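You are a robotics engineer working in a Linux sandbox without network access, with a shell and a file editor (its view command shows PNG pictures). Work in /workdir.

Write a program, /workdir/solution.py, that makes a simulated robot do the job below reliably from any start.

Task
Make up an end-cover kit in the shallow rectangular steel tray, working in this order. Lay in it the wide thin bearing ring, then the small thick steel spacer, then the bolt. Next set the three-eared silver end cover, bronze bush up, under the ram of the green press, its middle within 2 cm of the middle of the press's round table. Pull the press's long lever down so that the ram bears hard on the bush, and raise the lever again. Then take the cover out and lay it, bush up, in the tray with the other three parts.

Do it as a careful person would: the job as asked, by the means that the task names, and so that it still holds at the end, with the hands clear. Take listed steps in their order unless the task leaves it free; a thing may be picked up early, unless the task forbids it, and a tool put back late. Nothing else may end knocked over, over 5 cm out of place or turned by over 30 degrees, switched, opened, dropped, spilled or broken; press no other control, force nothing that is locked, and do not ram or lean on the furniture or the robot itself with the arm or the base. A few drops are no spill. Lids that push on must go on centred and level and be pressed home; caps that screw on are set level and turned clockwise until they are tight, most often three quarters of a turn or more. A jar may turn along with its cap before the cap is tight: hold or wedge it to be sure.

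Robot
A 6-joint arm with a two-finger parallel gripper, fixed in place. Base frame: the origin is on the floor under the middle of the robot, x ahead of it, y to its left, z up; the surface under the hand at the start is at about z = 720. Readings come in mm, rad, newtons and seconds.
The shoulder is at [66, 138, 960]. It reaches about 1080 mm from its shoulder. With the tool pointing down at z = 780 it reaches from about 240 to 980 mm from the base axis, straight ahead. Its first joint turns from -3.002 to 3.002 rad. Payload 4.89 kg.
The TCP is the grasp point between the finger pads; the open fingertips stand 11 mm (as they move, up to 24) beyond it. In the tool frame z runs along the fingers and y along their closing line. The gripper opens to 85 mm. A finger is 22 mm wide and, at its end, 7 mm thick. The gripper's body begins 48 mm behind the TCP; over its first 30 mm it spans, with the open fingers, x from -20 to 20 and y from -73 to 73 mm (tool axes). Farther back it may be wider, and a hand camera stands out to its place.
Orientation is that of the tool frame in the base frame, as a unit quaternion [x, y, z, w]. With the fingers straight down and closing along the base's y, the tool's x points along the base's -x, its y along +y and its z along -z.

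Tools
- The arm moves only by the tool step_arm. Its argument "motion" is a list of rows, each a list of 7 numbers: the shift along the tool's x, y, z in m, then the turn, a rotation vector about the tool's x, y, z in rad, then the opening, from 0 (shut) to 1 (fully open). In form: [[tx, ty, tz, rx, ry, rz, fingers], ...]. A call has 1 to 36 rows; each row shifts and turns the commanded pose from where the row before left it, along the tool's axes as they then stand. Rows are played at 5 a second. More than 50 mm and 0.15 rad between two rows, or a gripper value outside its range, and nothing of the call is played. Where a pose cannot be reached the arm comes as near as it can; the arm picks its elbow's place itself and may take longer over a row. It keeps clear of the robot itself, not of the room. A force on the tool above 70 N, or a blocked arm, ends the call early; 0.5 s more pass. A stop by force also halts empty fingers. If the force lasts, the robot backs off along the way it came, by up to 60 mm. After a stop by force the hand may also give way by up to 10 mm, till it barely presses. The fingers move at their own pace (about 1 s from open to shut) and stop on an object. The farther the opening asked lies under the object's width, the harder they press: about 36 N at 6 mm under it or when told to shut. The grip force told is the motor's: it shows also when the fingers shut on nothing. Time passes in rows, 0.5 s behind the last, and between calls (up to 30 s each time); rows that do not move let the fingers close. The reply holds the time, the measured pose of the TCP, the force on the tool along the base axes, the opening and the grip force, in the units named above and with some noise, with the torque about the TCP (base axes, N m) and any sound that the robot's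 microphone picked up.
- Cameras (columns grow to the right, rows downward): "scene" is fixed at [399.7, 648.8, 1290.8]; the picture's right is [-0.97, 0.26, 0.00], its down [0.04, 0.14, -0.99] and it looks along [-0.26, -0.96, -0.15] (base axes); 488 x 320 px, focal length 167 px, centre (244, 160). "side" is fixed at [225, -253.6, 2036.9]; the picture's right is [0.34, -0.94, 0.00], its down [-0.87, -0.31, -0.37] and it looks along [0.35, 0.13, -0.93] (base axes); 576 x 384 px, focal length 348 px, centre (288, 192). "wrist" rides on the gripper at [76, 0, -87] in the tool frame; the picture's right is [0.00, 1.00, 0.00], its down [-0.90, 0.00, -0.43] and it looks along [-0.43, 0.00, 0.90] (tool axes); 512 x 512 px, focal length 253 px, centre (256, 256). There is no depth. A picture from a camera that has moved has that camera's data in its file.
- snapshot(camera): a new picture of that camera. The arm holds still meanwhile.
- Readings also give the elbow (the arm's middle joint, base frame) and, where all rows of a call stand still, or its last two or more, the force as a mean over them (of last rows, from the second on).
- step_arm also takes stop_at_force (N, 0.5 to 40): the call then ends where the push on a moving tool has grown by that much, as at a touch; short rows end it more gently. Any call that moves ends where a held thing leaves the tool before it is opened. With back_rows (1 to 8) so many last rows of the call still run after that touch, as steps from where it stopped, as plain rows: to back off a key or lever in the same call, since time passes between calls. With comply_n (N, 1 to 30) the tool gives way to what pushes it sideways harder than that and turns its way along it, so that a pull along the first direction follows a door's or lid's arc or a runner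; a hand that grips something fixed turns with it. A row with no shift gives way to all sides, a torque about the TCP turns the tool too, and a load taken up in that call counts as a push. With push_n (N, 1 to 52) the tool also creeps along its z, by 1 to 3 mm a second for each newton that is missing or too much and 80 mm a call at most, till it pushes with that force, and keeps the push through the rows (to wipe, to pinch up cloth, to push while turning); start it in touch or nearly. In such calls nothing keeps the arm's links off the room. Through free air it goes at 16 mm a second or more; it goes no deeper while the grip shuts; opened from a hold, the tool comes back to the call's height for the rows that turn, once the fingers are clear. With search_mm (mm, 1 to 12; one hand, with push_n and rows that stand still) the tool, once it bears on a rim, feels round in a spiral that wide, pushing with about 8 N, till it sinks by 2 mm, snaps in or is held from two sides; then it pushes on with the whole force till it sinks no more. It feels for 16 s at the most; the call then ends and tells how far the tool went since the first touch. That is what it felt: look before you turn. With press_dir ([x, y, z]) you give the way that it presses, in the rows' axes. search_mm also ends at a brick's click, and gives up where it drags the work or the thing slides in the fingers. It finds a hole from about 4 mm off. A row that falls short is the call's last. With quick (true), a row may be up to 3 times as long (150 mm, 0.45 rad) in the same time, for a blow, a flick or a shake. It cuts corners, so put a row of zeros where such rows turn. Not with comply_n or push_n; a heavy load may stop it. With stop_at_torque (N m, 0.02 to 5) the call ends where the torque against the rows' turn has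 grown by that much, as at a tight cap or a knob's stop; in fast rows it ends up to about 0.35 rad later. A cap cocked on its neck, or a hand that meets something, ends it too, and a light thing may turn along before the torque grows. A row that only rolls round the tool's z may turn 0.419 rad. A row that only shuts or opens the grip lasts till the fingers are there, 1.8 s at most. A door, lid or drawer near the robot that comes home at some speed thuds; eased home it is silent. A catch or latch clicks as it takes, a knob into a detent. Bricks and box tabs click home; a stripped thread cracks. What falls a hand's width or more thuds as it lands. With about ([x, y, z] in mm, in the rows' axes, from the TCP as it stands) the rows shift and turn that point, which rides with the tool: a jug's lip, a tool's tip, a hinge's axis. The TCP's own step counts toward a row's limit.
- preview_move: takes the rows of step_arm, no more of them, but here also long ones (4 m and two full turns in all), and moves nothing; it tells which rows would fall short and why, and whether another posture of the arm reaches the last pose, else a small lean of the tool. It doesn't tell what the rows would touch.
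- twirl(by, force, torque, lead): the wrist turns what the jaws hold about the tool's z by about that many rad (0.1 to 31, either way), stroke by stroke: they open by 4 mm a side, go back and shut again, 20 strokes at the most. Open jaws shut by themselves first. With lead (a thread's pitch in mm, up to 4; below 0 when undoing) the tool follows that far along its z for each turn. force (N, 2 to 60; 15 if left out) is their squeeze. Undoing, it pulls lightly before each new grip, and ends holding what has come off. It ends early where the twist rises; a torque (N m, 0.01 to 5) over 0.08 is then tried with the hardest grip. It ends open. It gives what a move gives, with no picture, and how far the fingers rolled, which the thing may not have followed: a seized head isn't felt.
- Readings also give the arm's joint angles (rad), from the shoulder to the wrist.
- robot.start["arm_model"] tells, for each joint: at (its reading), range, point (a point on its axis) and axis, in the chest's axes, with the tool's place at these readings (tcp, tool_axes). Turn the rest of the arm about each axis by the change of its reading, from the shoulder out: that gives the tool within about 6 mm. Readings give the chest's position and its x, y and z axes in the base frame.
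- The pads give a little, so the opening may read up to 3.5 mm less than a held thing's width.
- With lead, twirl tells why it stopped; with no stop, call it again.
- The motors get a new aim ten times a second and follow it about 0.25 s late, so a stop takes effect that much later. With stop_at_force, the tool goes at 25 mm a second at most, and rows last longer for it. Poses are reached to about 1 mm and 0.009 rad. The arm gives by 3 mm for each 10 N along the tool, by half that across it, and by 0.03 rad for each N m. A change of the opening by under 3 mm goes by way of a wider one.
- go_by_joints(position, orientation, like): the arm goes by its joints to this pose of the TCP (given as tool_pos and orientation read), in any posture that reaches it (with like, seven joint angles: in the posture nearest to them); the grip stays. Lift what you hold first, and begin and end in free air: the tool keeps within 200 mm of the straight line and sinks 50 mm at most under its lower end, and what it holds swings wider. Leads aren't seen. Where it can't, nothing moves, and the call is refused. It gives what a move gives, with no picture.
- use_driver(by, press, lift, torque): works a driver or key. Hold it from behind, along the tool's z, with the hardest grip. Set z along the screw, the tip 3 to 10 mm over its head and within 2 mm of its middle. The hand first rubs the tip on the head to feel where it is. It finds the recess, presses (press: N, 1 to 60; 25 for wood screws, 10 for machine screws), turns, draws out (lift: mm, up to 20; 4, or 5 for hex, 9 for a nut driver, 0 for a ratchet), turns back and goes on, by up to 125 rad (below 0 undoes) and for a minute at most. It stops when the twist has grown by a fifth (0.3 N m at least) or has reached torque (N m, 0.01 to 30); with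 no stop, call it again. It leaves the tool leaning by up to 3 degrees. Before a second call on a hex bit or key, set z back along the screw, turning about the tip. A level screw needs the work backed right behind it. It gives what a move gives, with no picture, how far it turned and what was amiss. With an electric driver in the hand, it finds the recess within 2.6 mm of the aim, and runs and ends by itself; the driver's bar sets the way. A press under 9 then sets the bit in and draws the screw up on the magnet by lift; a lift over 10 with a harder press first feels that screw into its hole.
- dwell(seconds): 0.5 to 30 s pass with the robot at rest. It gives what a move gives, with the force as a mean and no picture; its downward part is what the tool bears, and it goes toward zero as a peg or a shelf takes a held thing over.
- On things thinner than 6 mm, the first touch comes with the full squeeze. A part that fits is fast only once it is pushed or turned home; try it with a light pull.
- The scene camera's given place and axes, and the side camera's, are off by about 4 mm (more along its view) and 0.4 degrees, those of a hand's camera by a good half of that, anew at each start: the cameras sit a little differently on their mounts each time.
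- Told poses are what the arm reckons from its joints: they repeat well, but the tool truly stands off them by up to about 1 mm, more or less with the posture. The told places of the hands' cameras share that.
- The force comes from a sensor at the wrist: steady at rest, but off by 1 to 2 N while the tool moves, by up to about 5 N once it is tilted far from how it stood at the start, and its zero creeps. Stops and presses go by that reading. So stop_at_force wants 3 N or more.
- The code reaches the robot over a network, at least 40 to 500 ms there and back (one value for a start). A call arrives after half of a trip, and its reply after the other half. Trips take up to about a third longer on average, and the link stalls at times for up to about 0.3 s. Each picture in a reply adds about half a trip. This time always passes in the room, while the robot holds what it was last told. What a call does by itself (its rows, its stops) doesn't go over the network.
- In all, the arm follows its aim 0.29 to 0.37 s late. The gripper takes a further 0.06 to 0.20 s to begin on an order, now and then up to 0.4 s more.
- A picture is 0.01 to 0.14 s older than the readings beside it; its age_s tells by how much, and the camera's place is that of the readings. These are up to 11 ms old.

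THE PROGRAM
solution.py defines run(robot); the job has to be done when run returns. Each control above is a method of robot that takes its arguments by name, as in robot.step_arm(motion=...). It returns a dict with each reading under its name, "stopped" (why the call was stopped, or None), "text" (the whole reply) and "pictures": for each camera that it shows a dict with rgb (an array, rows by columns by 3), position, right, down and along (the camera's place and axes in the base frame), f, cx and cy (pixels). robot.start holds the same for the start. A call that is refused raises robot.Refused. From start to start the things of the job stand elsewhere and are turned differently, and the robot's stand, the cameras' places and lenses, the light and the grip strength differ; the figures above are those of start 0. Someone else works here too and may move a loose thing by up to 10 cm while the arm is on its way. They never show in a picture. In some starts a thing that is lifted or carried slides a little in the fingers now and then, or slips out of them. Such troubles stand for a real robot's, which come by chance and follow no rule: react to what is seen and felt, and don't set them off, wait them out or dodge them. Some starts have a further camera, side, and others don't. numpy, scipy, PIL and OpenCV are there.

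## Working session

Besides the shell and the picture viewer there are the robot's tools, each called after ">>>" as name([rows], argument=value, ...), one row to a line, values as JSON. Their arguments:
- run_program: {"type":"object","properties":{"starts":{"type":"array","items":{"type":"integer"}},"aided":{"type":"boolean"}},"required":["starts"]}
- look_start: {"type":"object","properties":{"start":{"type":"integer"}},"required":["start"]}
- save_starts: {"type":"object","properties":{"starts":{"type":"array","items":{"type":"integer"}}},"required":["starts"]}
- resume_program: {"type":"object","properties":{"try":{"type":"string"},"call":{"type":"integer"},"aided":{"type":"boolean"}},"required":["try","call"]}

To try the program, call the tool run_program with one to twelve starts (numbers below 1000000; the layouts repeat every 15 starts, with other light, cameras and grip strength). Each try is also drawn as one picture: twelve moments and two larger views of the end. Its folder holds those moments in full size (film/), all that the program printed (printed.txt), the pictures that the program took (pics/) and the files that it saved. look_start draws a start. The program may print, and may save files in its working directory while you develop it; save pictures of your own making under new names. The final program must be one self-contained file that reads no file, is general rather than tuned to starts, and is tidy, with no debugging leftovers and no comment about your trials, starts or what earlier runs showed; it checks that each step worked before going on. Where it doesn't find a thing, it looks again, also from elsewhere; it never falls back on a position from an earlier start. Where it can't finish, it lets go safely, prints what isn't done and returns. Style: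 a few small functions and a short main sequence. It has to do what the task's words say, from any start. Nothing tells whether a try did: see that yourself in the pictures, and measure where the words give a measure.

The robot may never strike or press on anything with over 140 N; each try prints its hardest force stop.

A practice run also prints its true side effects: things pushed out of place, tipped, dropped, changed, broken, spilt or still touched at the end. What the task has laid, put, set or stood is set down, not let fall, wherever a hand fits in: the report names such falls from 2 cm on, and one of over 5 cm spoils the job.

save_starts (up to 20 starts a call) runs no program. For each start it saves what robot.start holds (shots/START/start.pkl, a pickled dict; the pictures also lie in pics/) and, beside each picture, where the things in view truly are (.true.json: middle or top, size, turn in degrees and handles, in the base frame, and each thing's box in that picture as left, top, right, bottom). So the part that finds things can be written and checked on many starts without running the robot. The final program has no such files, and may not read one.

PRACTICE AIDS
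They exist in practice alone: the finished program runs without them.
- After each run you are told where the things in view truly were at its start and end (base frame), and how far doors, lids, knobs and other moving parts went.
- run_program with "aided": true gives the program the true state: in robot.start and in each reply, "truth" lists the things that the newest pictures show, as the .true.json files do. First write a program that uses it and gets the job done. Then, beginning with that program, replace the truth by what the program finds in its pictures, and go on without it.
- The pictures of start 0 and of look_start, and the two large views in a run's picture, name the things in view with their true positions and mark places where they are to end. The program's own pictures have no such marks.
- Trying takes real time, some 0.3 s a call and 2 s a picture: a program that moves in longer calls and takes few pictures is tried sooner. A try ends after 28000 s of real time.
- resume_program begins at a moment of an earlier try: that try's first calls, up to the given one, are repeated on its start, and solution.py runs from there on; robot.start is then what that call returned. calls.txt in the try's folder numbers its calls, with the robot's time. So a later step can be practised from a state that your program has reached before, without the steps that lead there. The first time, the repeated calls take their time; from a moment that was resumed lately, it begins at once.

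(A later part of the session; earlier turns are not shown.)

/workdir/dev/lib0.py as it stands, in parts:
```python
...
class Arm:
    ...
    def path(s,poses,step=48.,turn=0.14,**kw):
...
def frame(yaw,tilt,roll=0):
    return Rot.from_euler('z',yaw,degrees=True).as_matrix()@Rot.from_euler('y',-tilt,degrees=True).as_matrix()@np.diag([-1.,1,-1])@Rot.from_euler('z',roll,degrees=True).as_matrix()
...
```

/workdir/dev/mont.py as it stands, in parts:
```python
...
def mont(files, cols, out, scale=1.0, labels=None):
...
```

View /workdir/dev/a.png

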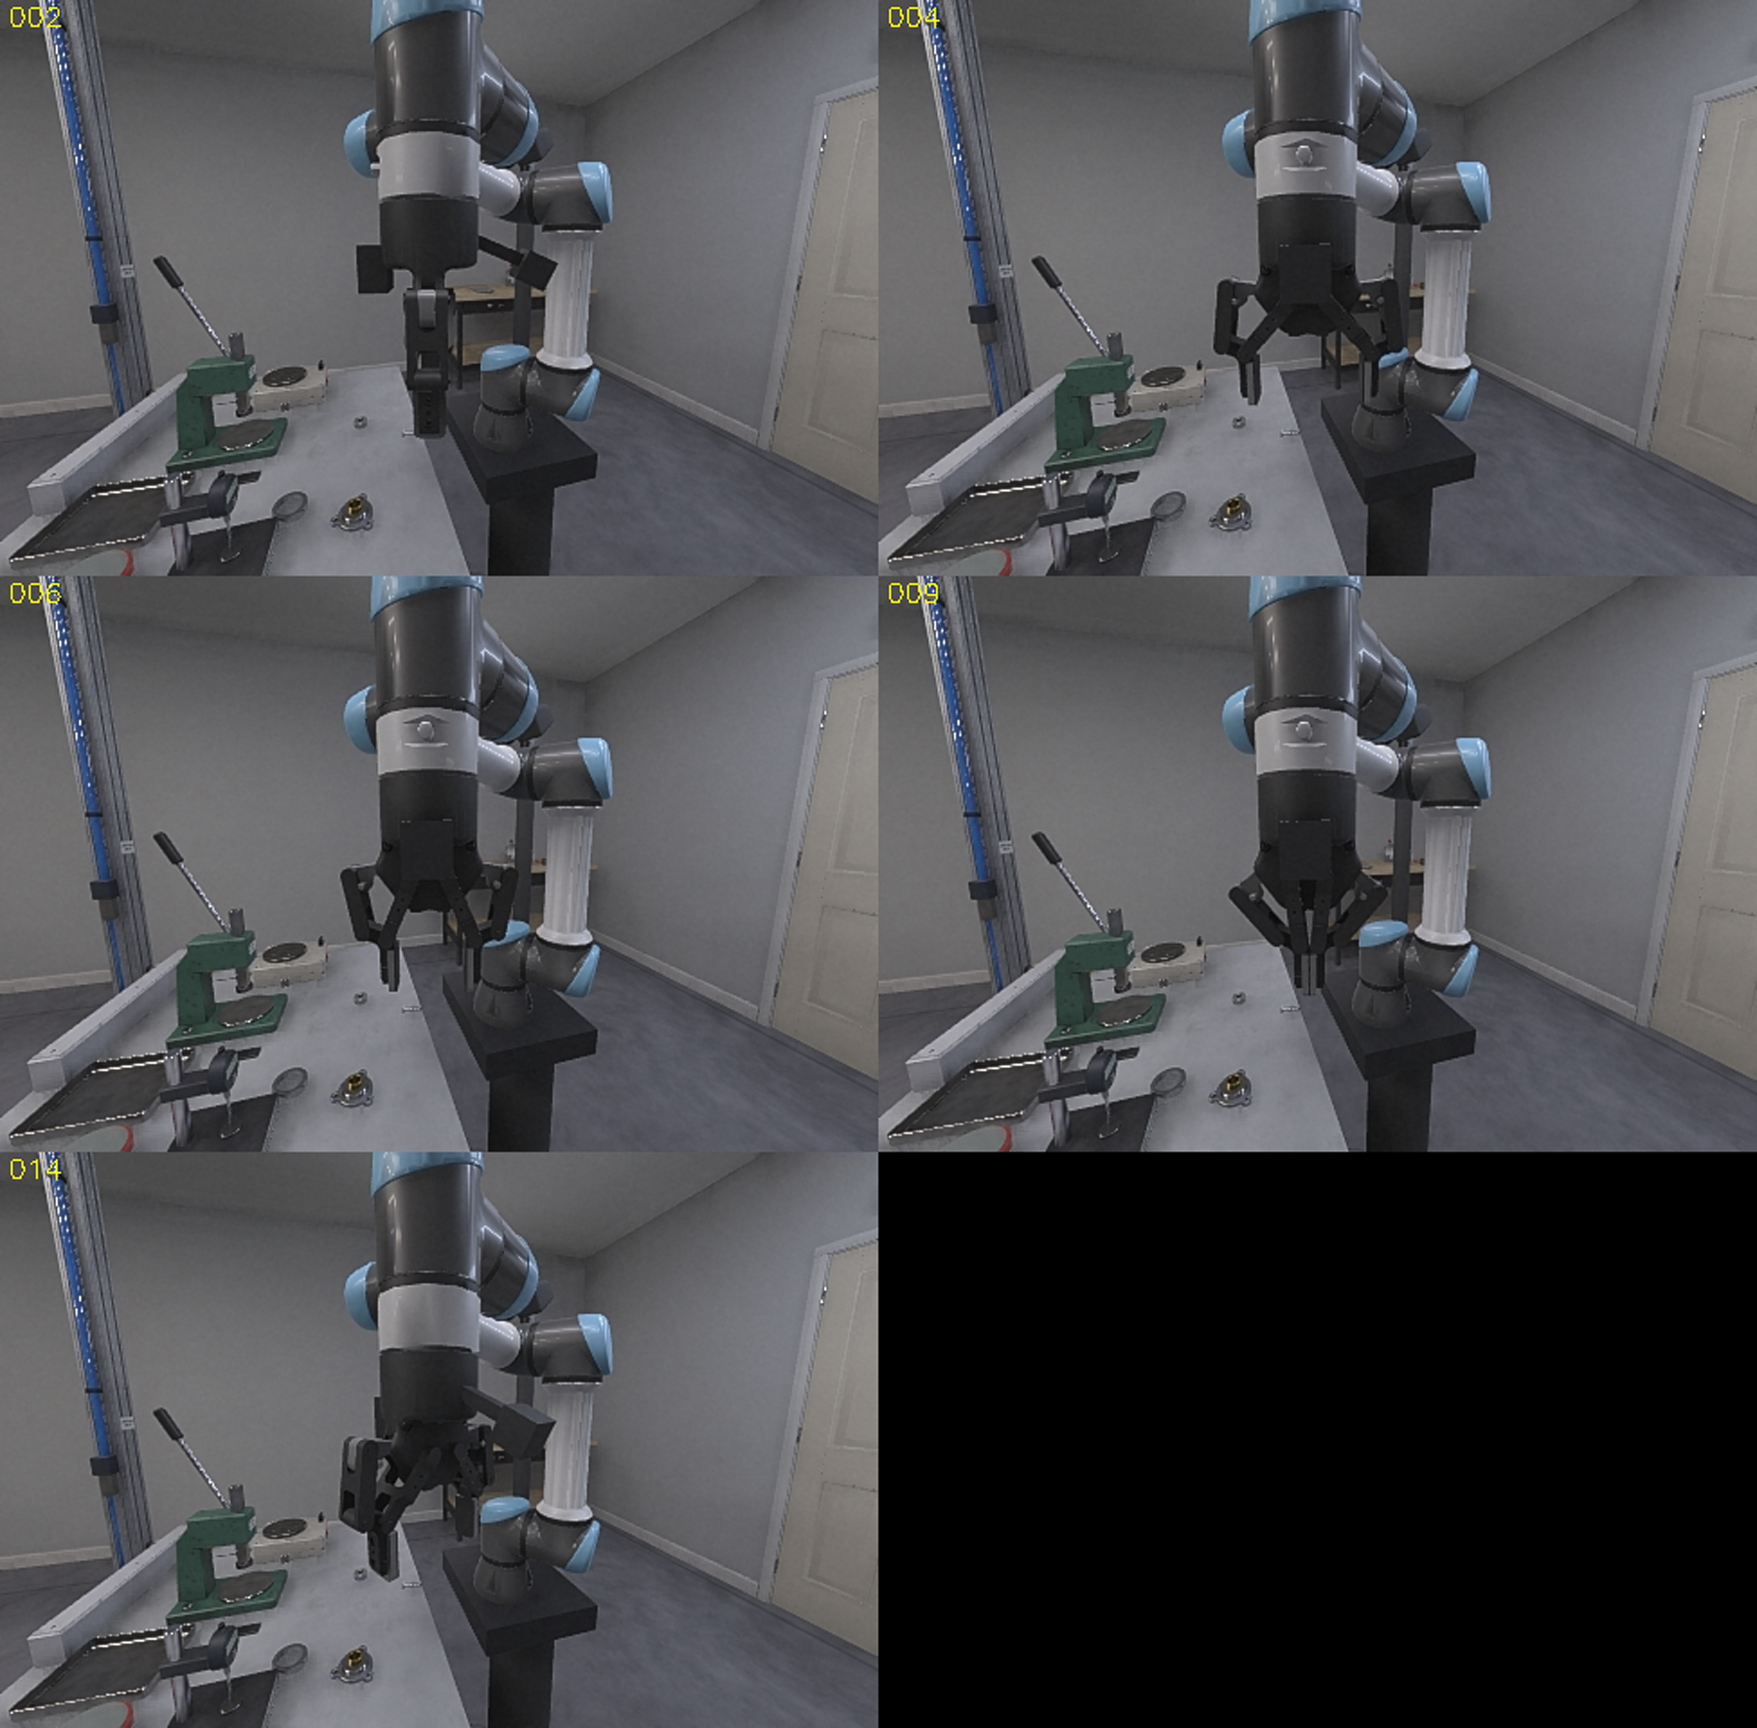

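View /workdir/dev/b.png

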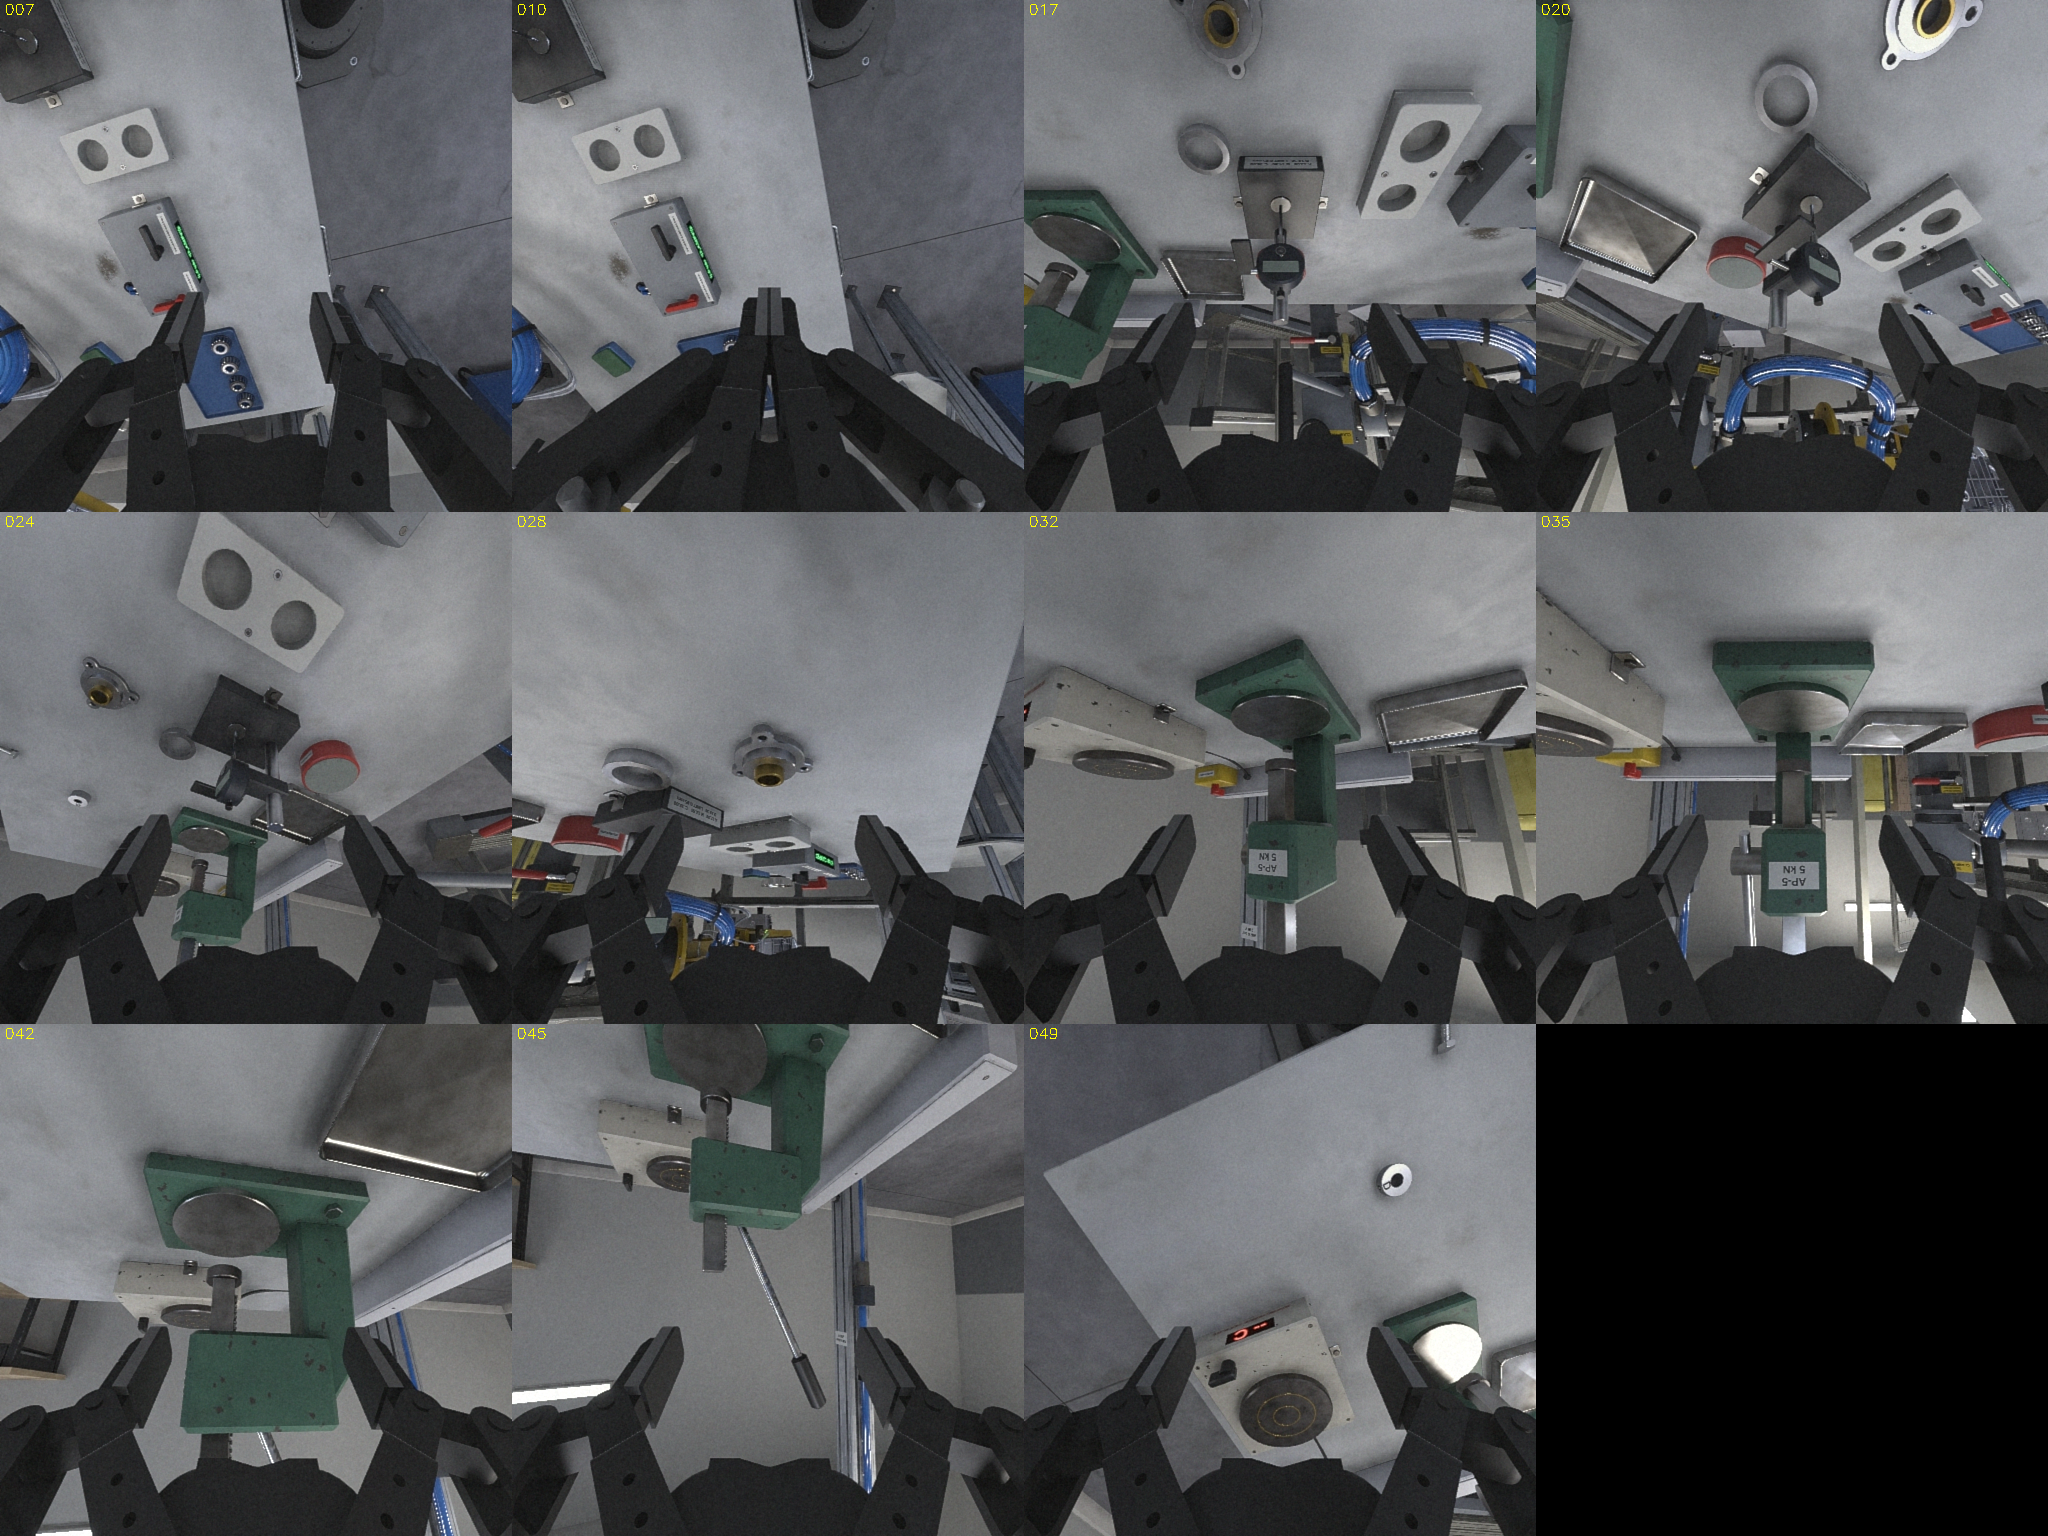

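```bash
cd /workdir; cat > dev/ov.py <<'E'
import numpy as np, cv2, json
from PIL import Image
from scipy.spatial.transform import Rotation as Rot
np.set_printoptions(suppress=True,precision=1,linewidth=200)
def load(f):
    d=json.load(open(f[:-4]+'.json')); d={k:(np.array(v) if isinstance(v,list) else v) for k,v in d.items()}
    d['rgb']=np.array(Image.open(f).convert('RGB')); return d
def proj(c,P):
    d=np.asarray(P,float)-c['position']; z=d@c['along']
    return np.stack([c['cx']+c['f']*(d@c['right'])/z,c['cy']+c['f']*(d@c['down'])/z],-1)
def ray(c,u,v): return c['along']+(u-c['cx'])/c['f']*c['right']+(v-c['cy'])/c['f']*c['down']
def hit(c,u,v,ax,val):
    r=ray(c,u,v); return c['position']+r*(val-c['position'][ax])/r[ax]
def tri(obs):
    A=np.zeros((3,3));b=np.zeros(3)
    for c,u,v in obs:
        r=ray(c,u,v); r/=np.linalg.norm(r); M=np.eye(3)-np.outer(r,r); A+=M; b+=M@c['position']
    return np.linalg.solve(A,b)
def box(x0,x1,y0,y1,z0,z1):
    L=[]
    for z in(z0,z1): L.append([[x0,y0,z],[x1,y0,z],[x1,y1,z],[x0,y1,z],[x0,y0,z]])
    for x in(x0,x1):
        for y in(y0,y1): L.append([[x,y,z0],[x,y,z1]])
    return [np.array(l,float) for l in L]
def circ(x,y,z,r):
    a=np.linspace(0,2*np.pi,60); return [np.stack([x+r*np.cos(a),y+r*np.sin(a),z+0*a],1)]
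def draw(c,lines,crop=None,s=3,col=(255,0,255),gamma=1.0):
    im=c['rgb']; 
    x0,y0,x1,y1=crop or (0,0,im.shape[1],im.shape[0])
    im=cv2.resize(im[y0:y1,x0:x1],None,fx=s,fy=s,interpolation=cv2.INTER_CUBIC)
    if gamma!=1: im=((im/255.)**gamma*255).astype(np.uint8)
    for l in lines:
        if ((l-c['position'])@c['along']).min()<10: continue
        p=(proj(c,l)-[x0,y0])*s-0.5
        cv2.polylines(im,[np.round(p*8).astype(np.int32)],False,col,1,cv2.LINE_AA,3)
    return im
E
cat > dev/m1.py <<'E'
import sys; sys.path.insert(0,'dev')
from ov import *; from mont import mont
R='runs/003_start0/pics/'
c=load(R+'042_wrist.png'); f=load(R+'035_wrist.png'); g=load(R+'032_wrist.png'); h=load(R+'045_wrist.png')
O=np.array([730,-250,720])
print('base front top', hit(c,145,140,1,-175)-O, hit(c,368,178,1,-175)-O)
print('base front face',hit(f,177,131,2,720)-O,hit(f,336,131,2,720)-O)
print('head side',hit(c,190,308,1,-215)-O,hit(c,182,403,1,-215)-O,hit(c,335,402,1,-215)-O,hit(c,328,314,1,-215)-O)
print('ram',hit(c,224,248,1,-250)-O,hit(c,207,252,1,-250)-O)
print('head front',hit(f,228,316,0,698)-O,hit(f,290,400,0,698)-O)
L=box(-90,160,-75,75,0,28)+circ(0,0,40,60)+box(-32,100,-35,35,178,258)+circ(0,0,100,19)+circ(0,0,112,19)+box(-13,13,-13,13,112,312)+box(85,150,-25,25,28,200)
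L=[l+O for l in L]
mont([draw(c,L,(110,110,410,450)),draw(f,L,(110,110,410,450)),draw(g,L,(110,110,410,450)),draw(h,L,(100,0,400,400))],2,'dev/a.png')
E
python3 dev/m1.py
```

```text
base front top [-84.   75.   29.6] [152.1  75.   41. ]
base front face [-74.2 -76.3   0. ] [-73.1  78.3   0. ]
head side [-27.4  35.  183.5] [-25.7  35.  258.1] [102.1  35.  259.7] [105.2  35.  184.3]
ram [  1.2   0.  103.7] [-18.    0.  110.4]
head front [-32.  -28.7 178.1] [-32.   32.5 257.4]
```

View /workdir/dev/a.png

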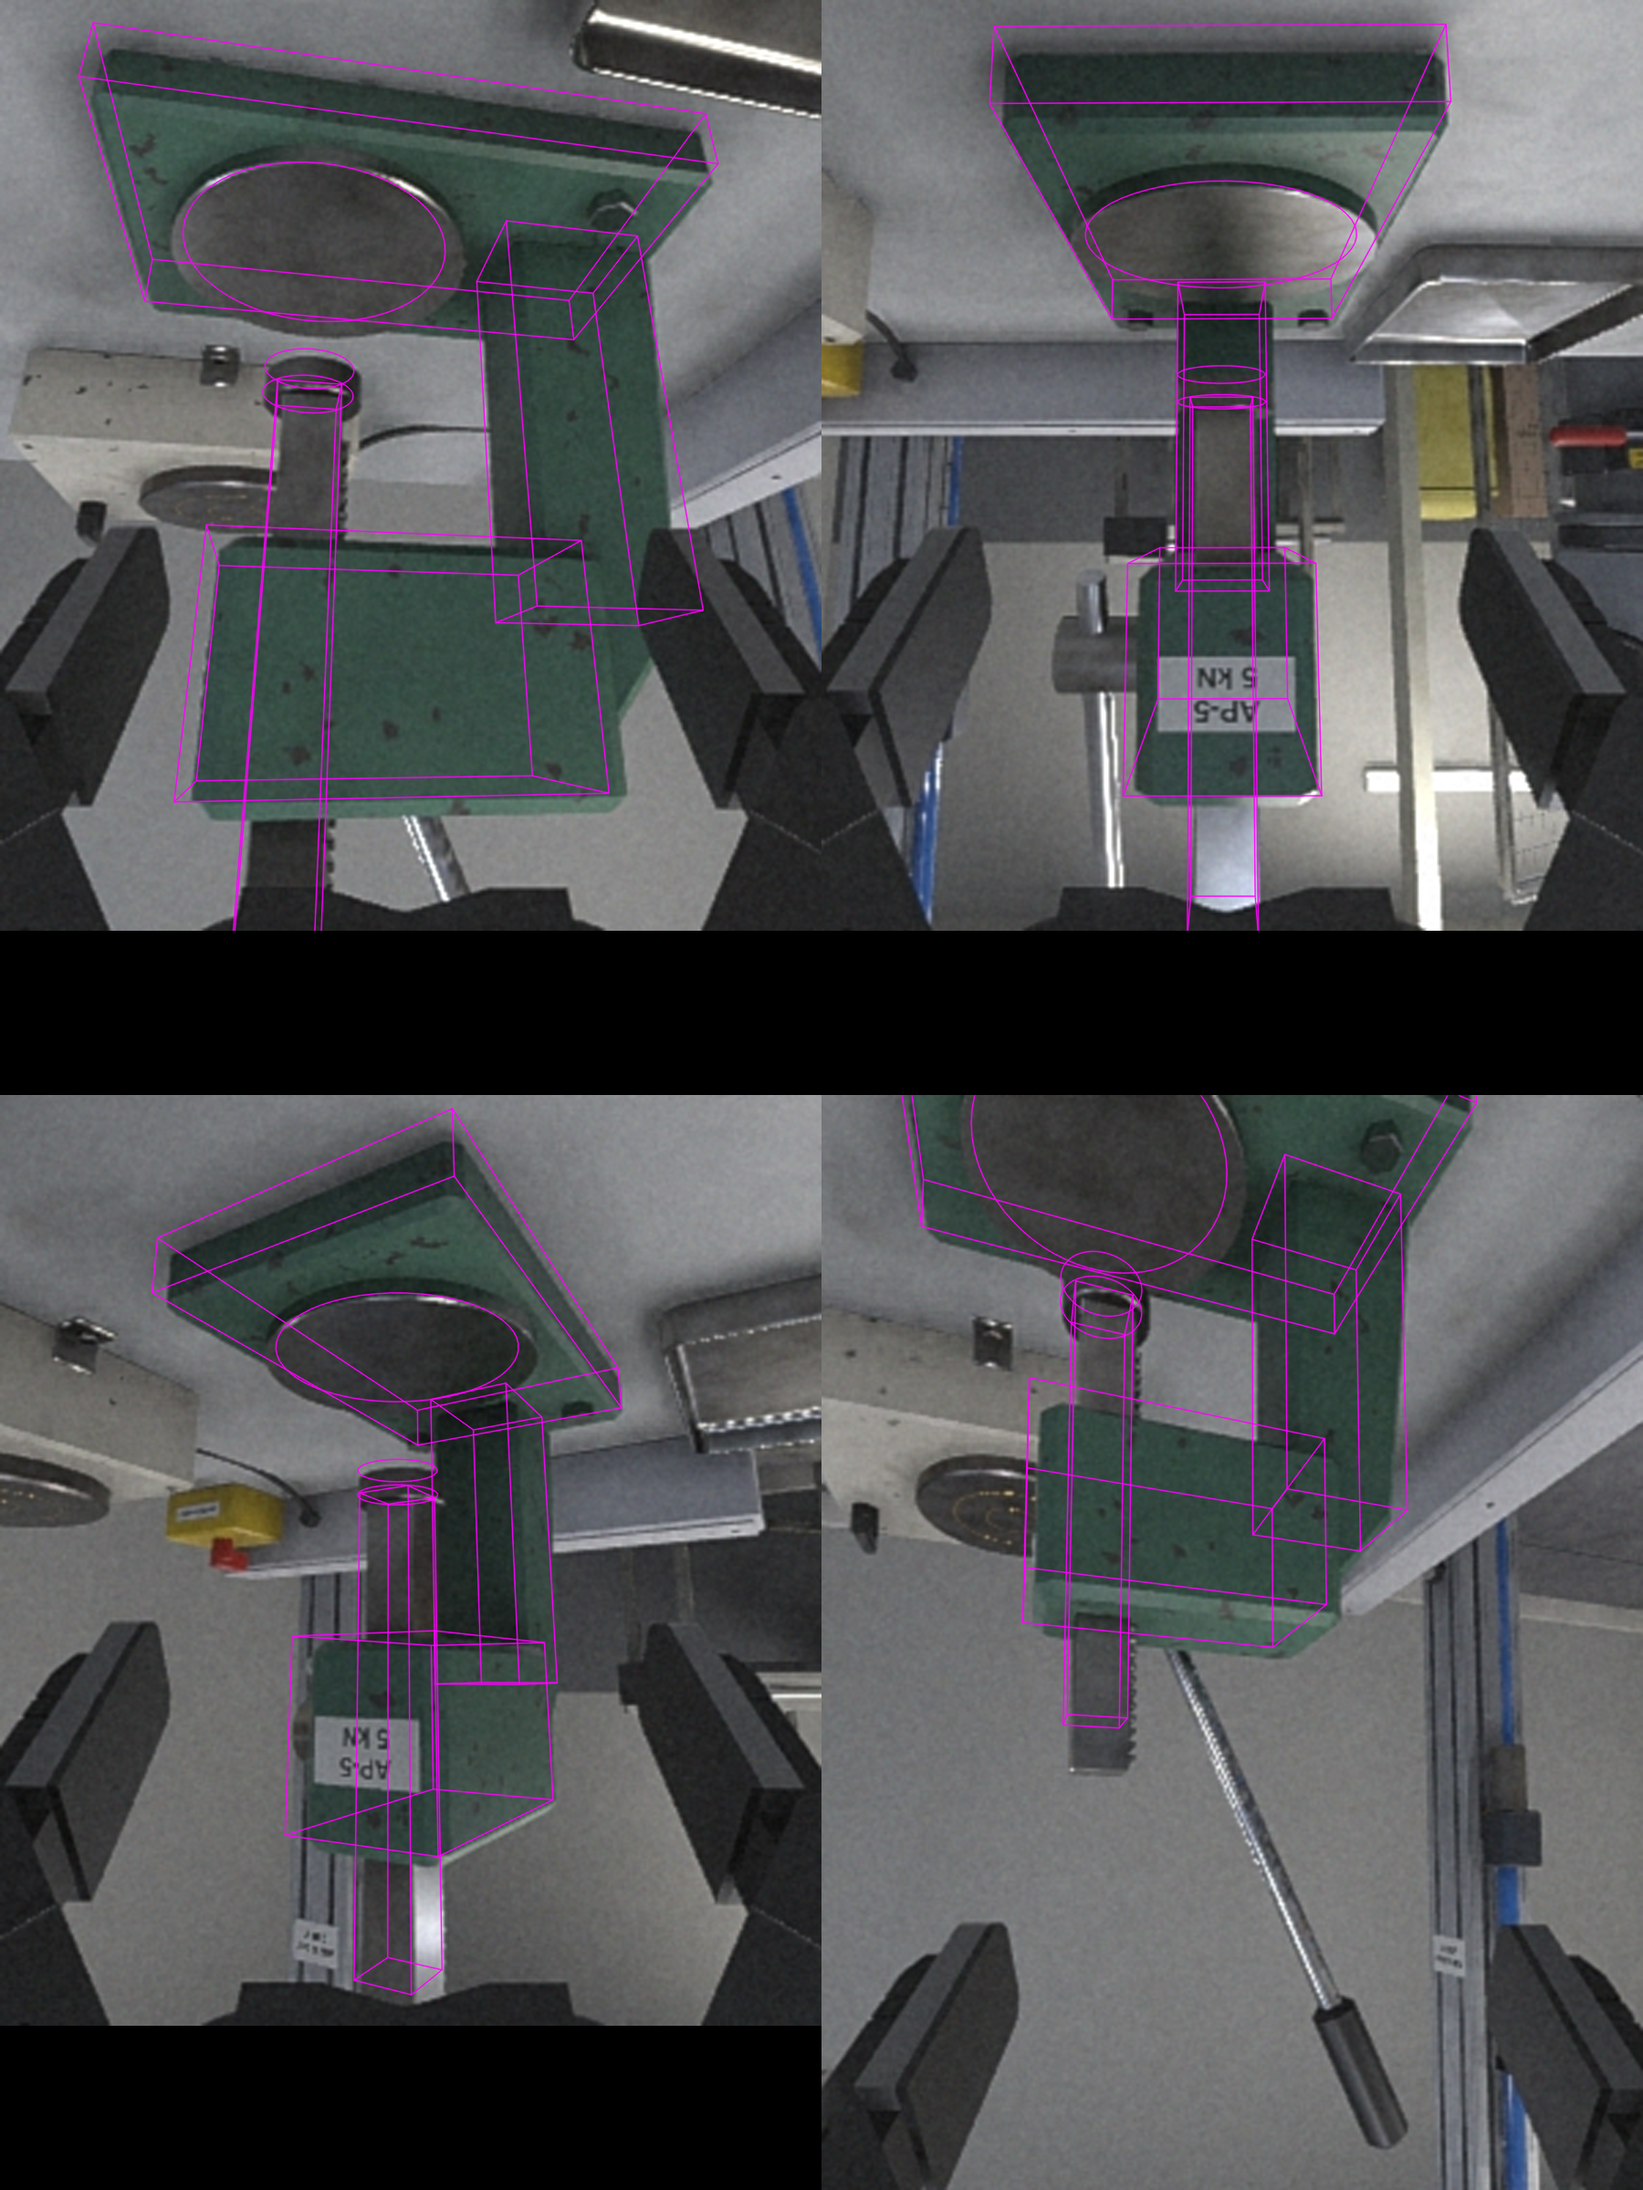

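```bash
cd /workdir; cat > dev/m2.py <<'E'
import sys; sys.path.insert(0,'dev')
from ov import *; from mont import mont
from lib0 import frame
R='runs/003_start0/pics/'
P=np.array([350.2,420.1,1169.6])
ims=[]
for n,yaw in [('002',-15),('004',75),('006',75),('009',75)]:
    c=load(R+n+'_scene.png'); F=frame(yaw,0)
    L=[]
    for v in range(-120,121,20):
        L.append(np.array([[v,0,-160],[v,0,40]]) if yaw==-15 else np.array([[0,v,-160],[0,v,40]]))
    for z in range(-160,41,20):
        L.append(np.array([[-120,0,z],[120,0,z]]) if yaw==-15 else np.array([[0,-120,z],[0,120,z]]))
    ims.append(draw(c,[l@F.T+P for l in L],(180,100,320,260),s=5,col=(0,255,255),gamma=0.55))
mont(ims,2,'dev/a.png')
E
python3 dev/m2.py
```

```text
(no output)
```

View /workdir/dev/a.png

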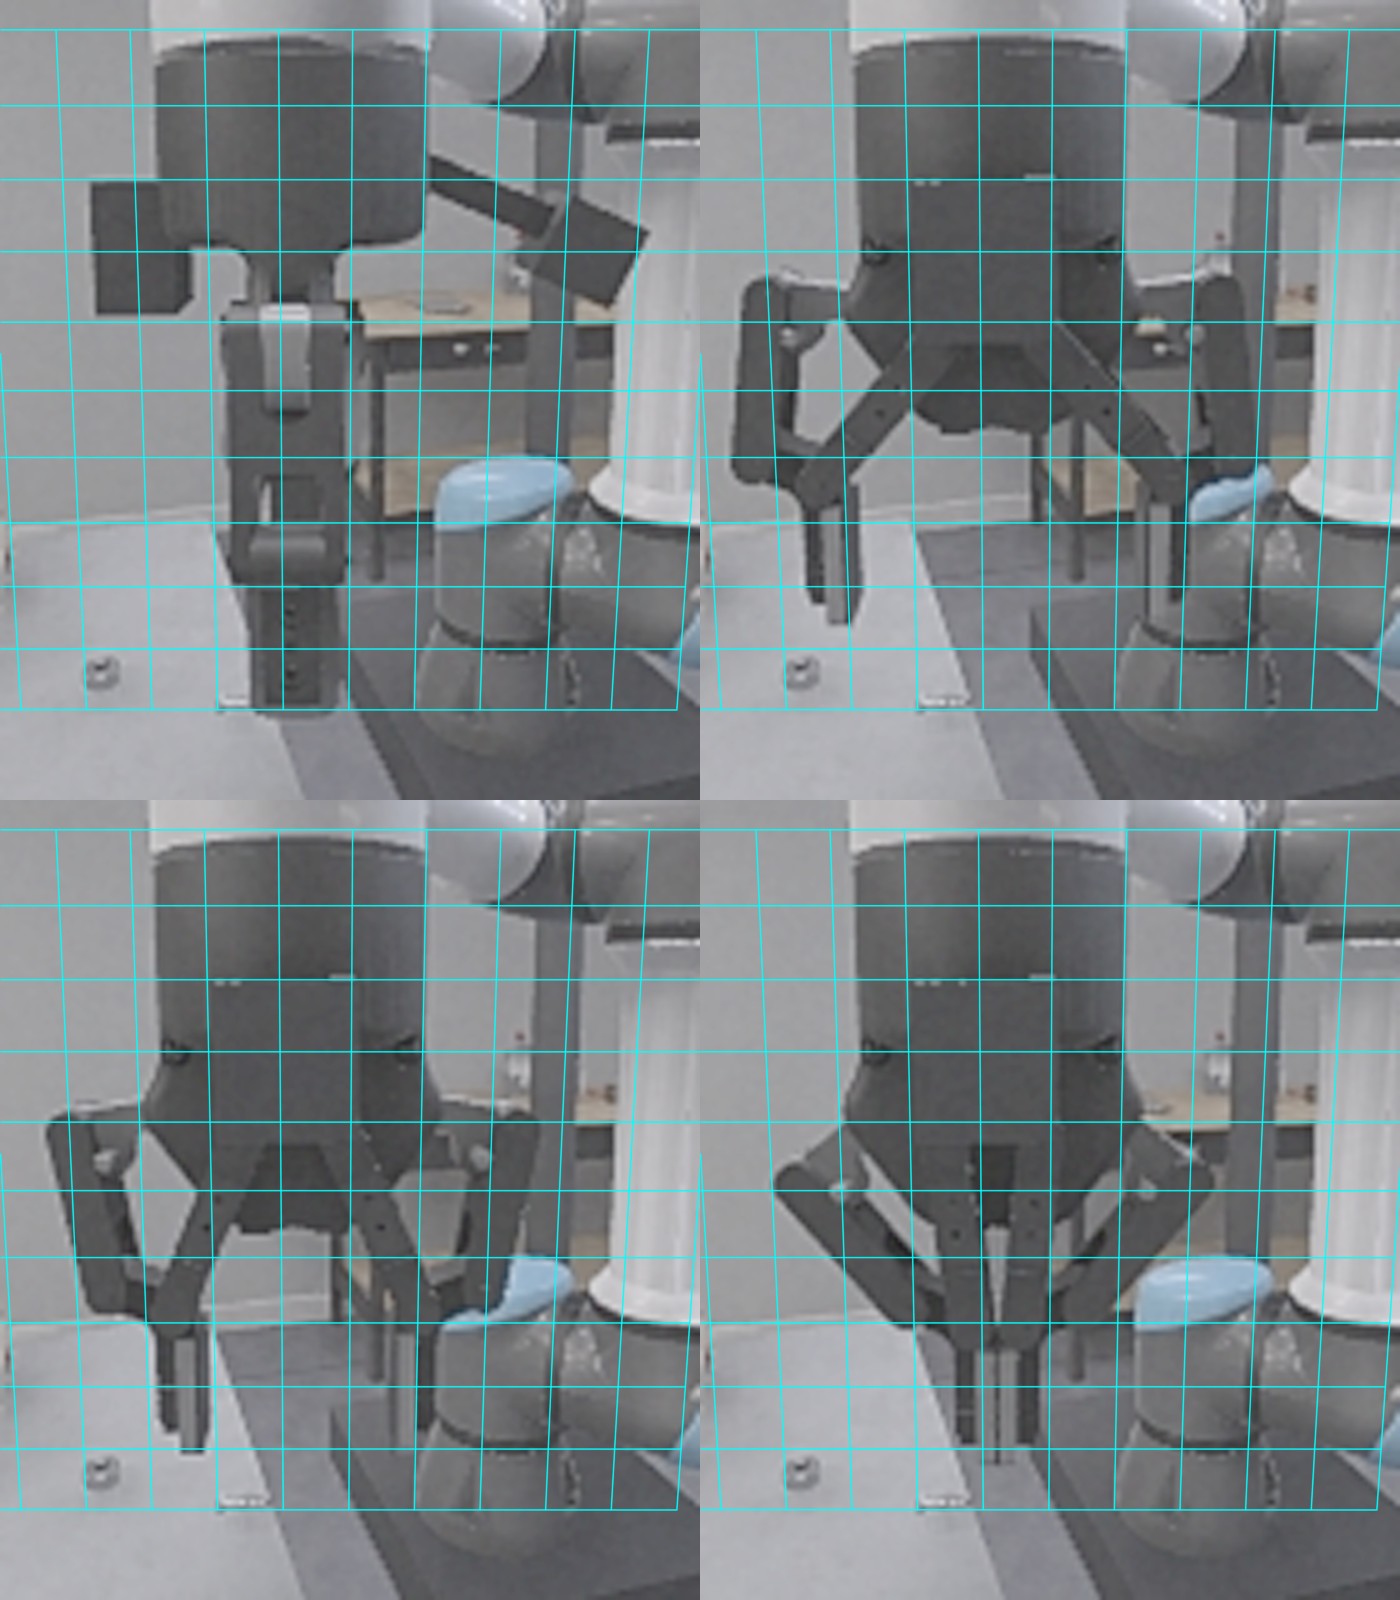

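```bash
cd /workdir; cat > dev/m3.py <<'E'
import sys; sys.path.insert(0,'dev')
from ov import *; from mont import mont
from scipy.optimize import minimize
from scipy.ndimage import map_coordinates
R2='runs/002_start0/pics/'; R3='runs/003_start0/pics/'
def prep(f):
    c=load(f); g=cv2.GaussianBlur(c['rgb'].astype(np.float32),(0,0),0.9)
    c['gx']=cv2.Sobel(g,cv2.CV_32F,1,0)/8; c['gy']=cv2.Sobel(g,cv2.CV_32F,0,1)/8; return c
def fix(c,x):
    d=dict(c); M=np.stack([c['right'],c['down'],c['along']],1)
    d['position']=c['position']+M@x[:3]; M=M@Rot.from_rotvec(np.radians(x[3:6])*0.1).as_matrix()
    d['right'],d['down'],d['along']=M.T; return d
def sc(c,l):
    p=proj(c,l)-0.5; t=np.diff(p,axis=0); t/=np.linalg.norm(t,axis=1)[:,None]; p=(p[1:]+p[:-1])/2
    g=sum((map_coordinates(c['gx'][...,k],p.T[::-1],order=1)*t[:,1]-map_coordinates(c['gy'][...,k],p.T[::-1],order=1)*t[:,0])**2 for k in range(3))**.5
    return np.mean(g/(g+25))
cov=[prep(R2+n+'_wrist.png') for n in('005','007','011')]+[prep(R3+'028_wrist.png'),prep(R3+'024_wrist.png')]
ring=[prep(R2+n+'_wrist.png') for n in('011','013')]+[prep(R3+n+'_wrist.png') for n in('020','024','028')]
spa=[prep(R2+'017_wrist.png'),prep(R3+'049_wrist.png')]
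tab=[prep(R3+n+'_wrist.png') for n in('042','032','035','049')]+[prep(R2+n+'_wrist.png') for n in('029','033','041')]
def models(x):
    q=x[6:]
    C=circ(433,67,720+q[0],q[1])+circ(433,67,720+q[0],q[2])+circ(433,67,720+q[3],q[4])+circ(433,67,720+q[5],q[6])
    for k in range(3):
        a=np.radians(q[7]+120*k); C+=circ(433+q[8]*np.cos(a),67+q[8]*np.sin(a),720+q[5],q[9])
    return [(cov,C),(ring,circ(568,16,736,q[10])+circ(568,16,736,q[11])),(spa,circ(418,-261,738,q[12])+circ(418,-261,738,q[13])),(tab,circ(730,-250,760,q[14]))]
def cost(x): return -sum(sc(fix(c,x),l) for cs,L in models(x) for c in cs for l in L)+0.002*np.sum(x[:6]**2)
x=np.array([0,0,0,0,0,0, 36,14,11,20,27,5,34,4,42,4,33,24,21,9,65.])
rng=np.random.default_rng(0); best=cost(x)
for it in range(5000):
    y=x.copy(); k=rng.choice(len(x),rng.integers(1,4),replace=False); y[k]+=rng.normal(0,rng.choice([.3,1,2.5]),len(k))
    v=cost(y)
    if v<best: x,best=y,v
print(x,best); np.save('dev/cam0.npy',x[:6])
ims=[]
for cs,L in models(x):
    for c in cs[:4]:
        c=fix(c,x); u,v=proj(c,L[0].mean(0)).astype(int); u=np.clip(u,75,437); v=np.clip(v,75,437)
        ims.append(draw(c,L,(u-75,v-75,u+75,v+75),s=3))
mont(ims,4,'dev/a.png')
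E
time python3 dev/m3.py
```

```text
[-1.  -3.6 -1.5  1.9 -1.2 -1.5 31.1 11.5 11.5 20.8 26.6  9.1 27.7  2.9 38.3 -0.  33.9 25.2  8.9  8.9 68. ] -26.2576266198719
real	0m28.117s
user	0m28.015s
sys	0m0.236s
```

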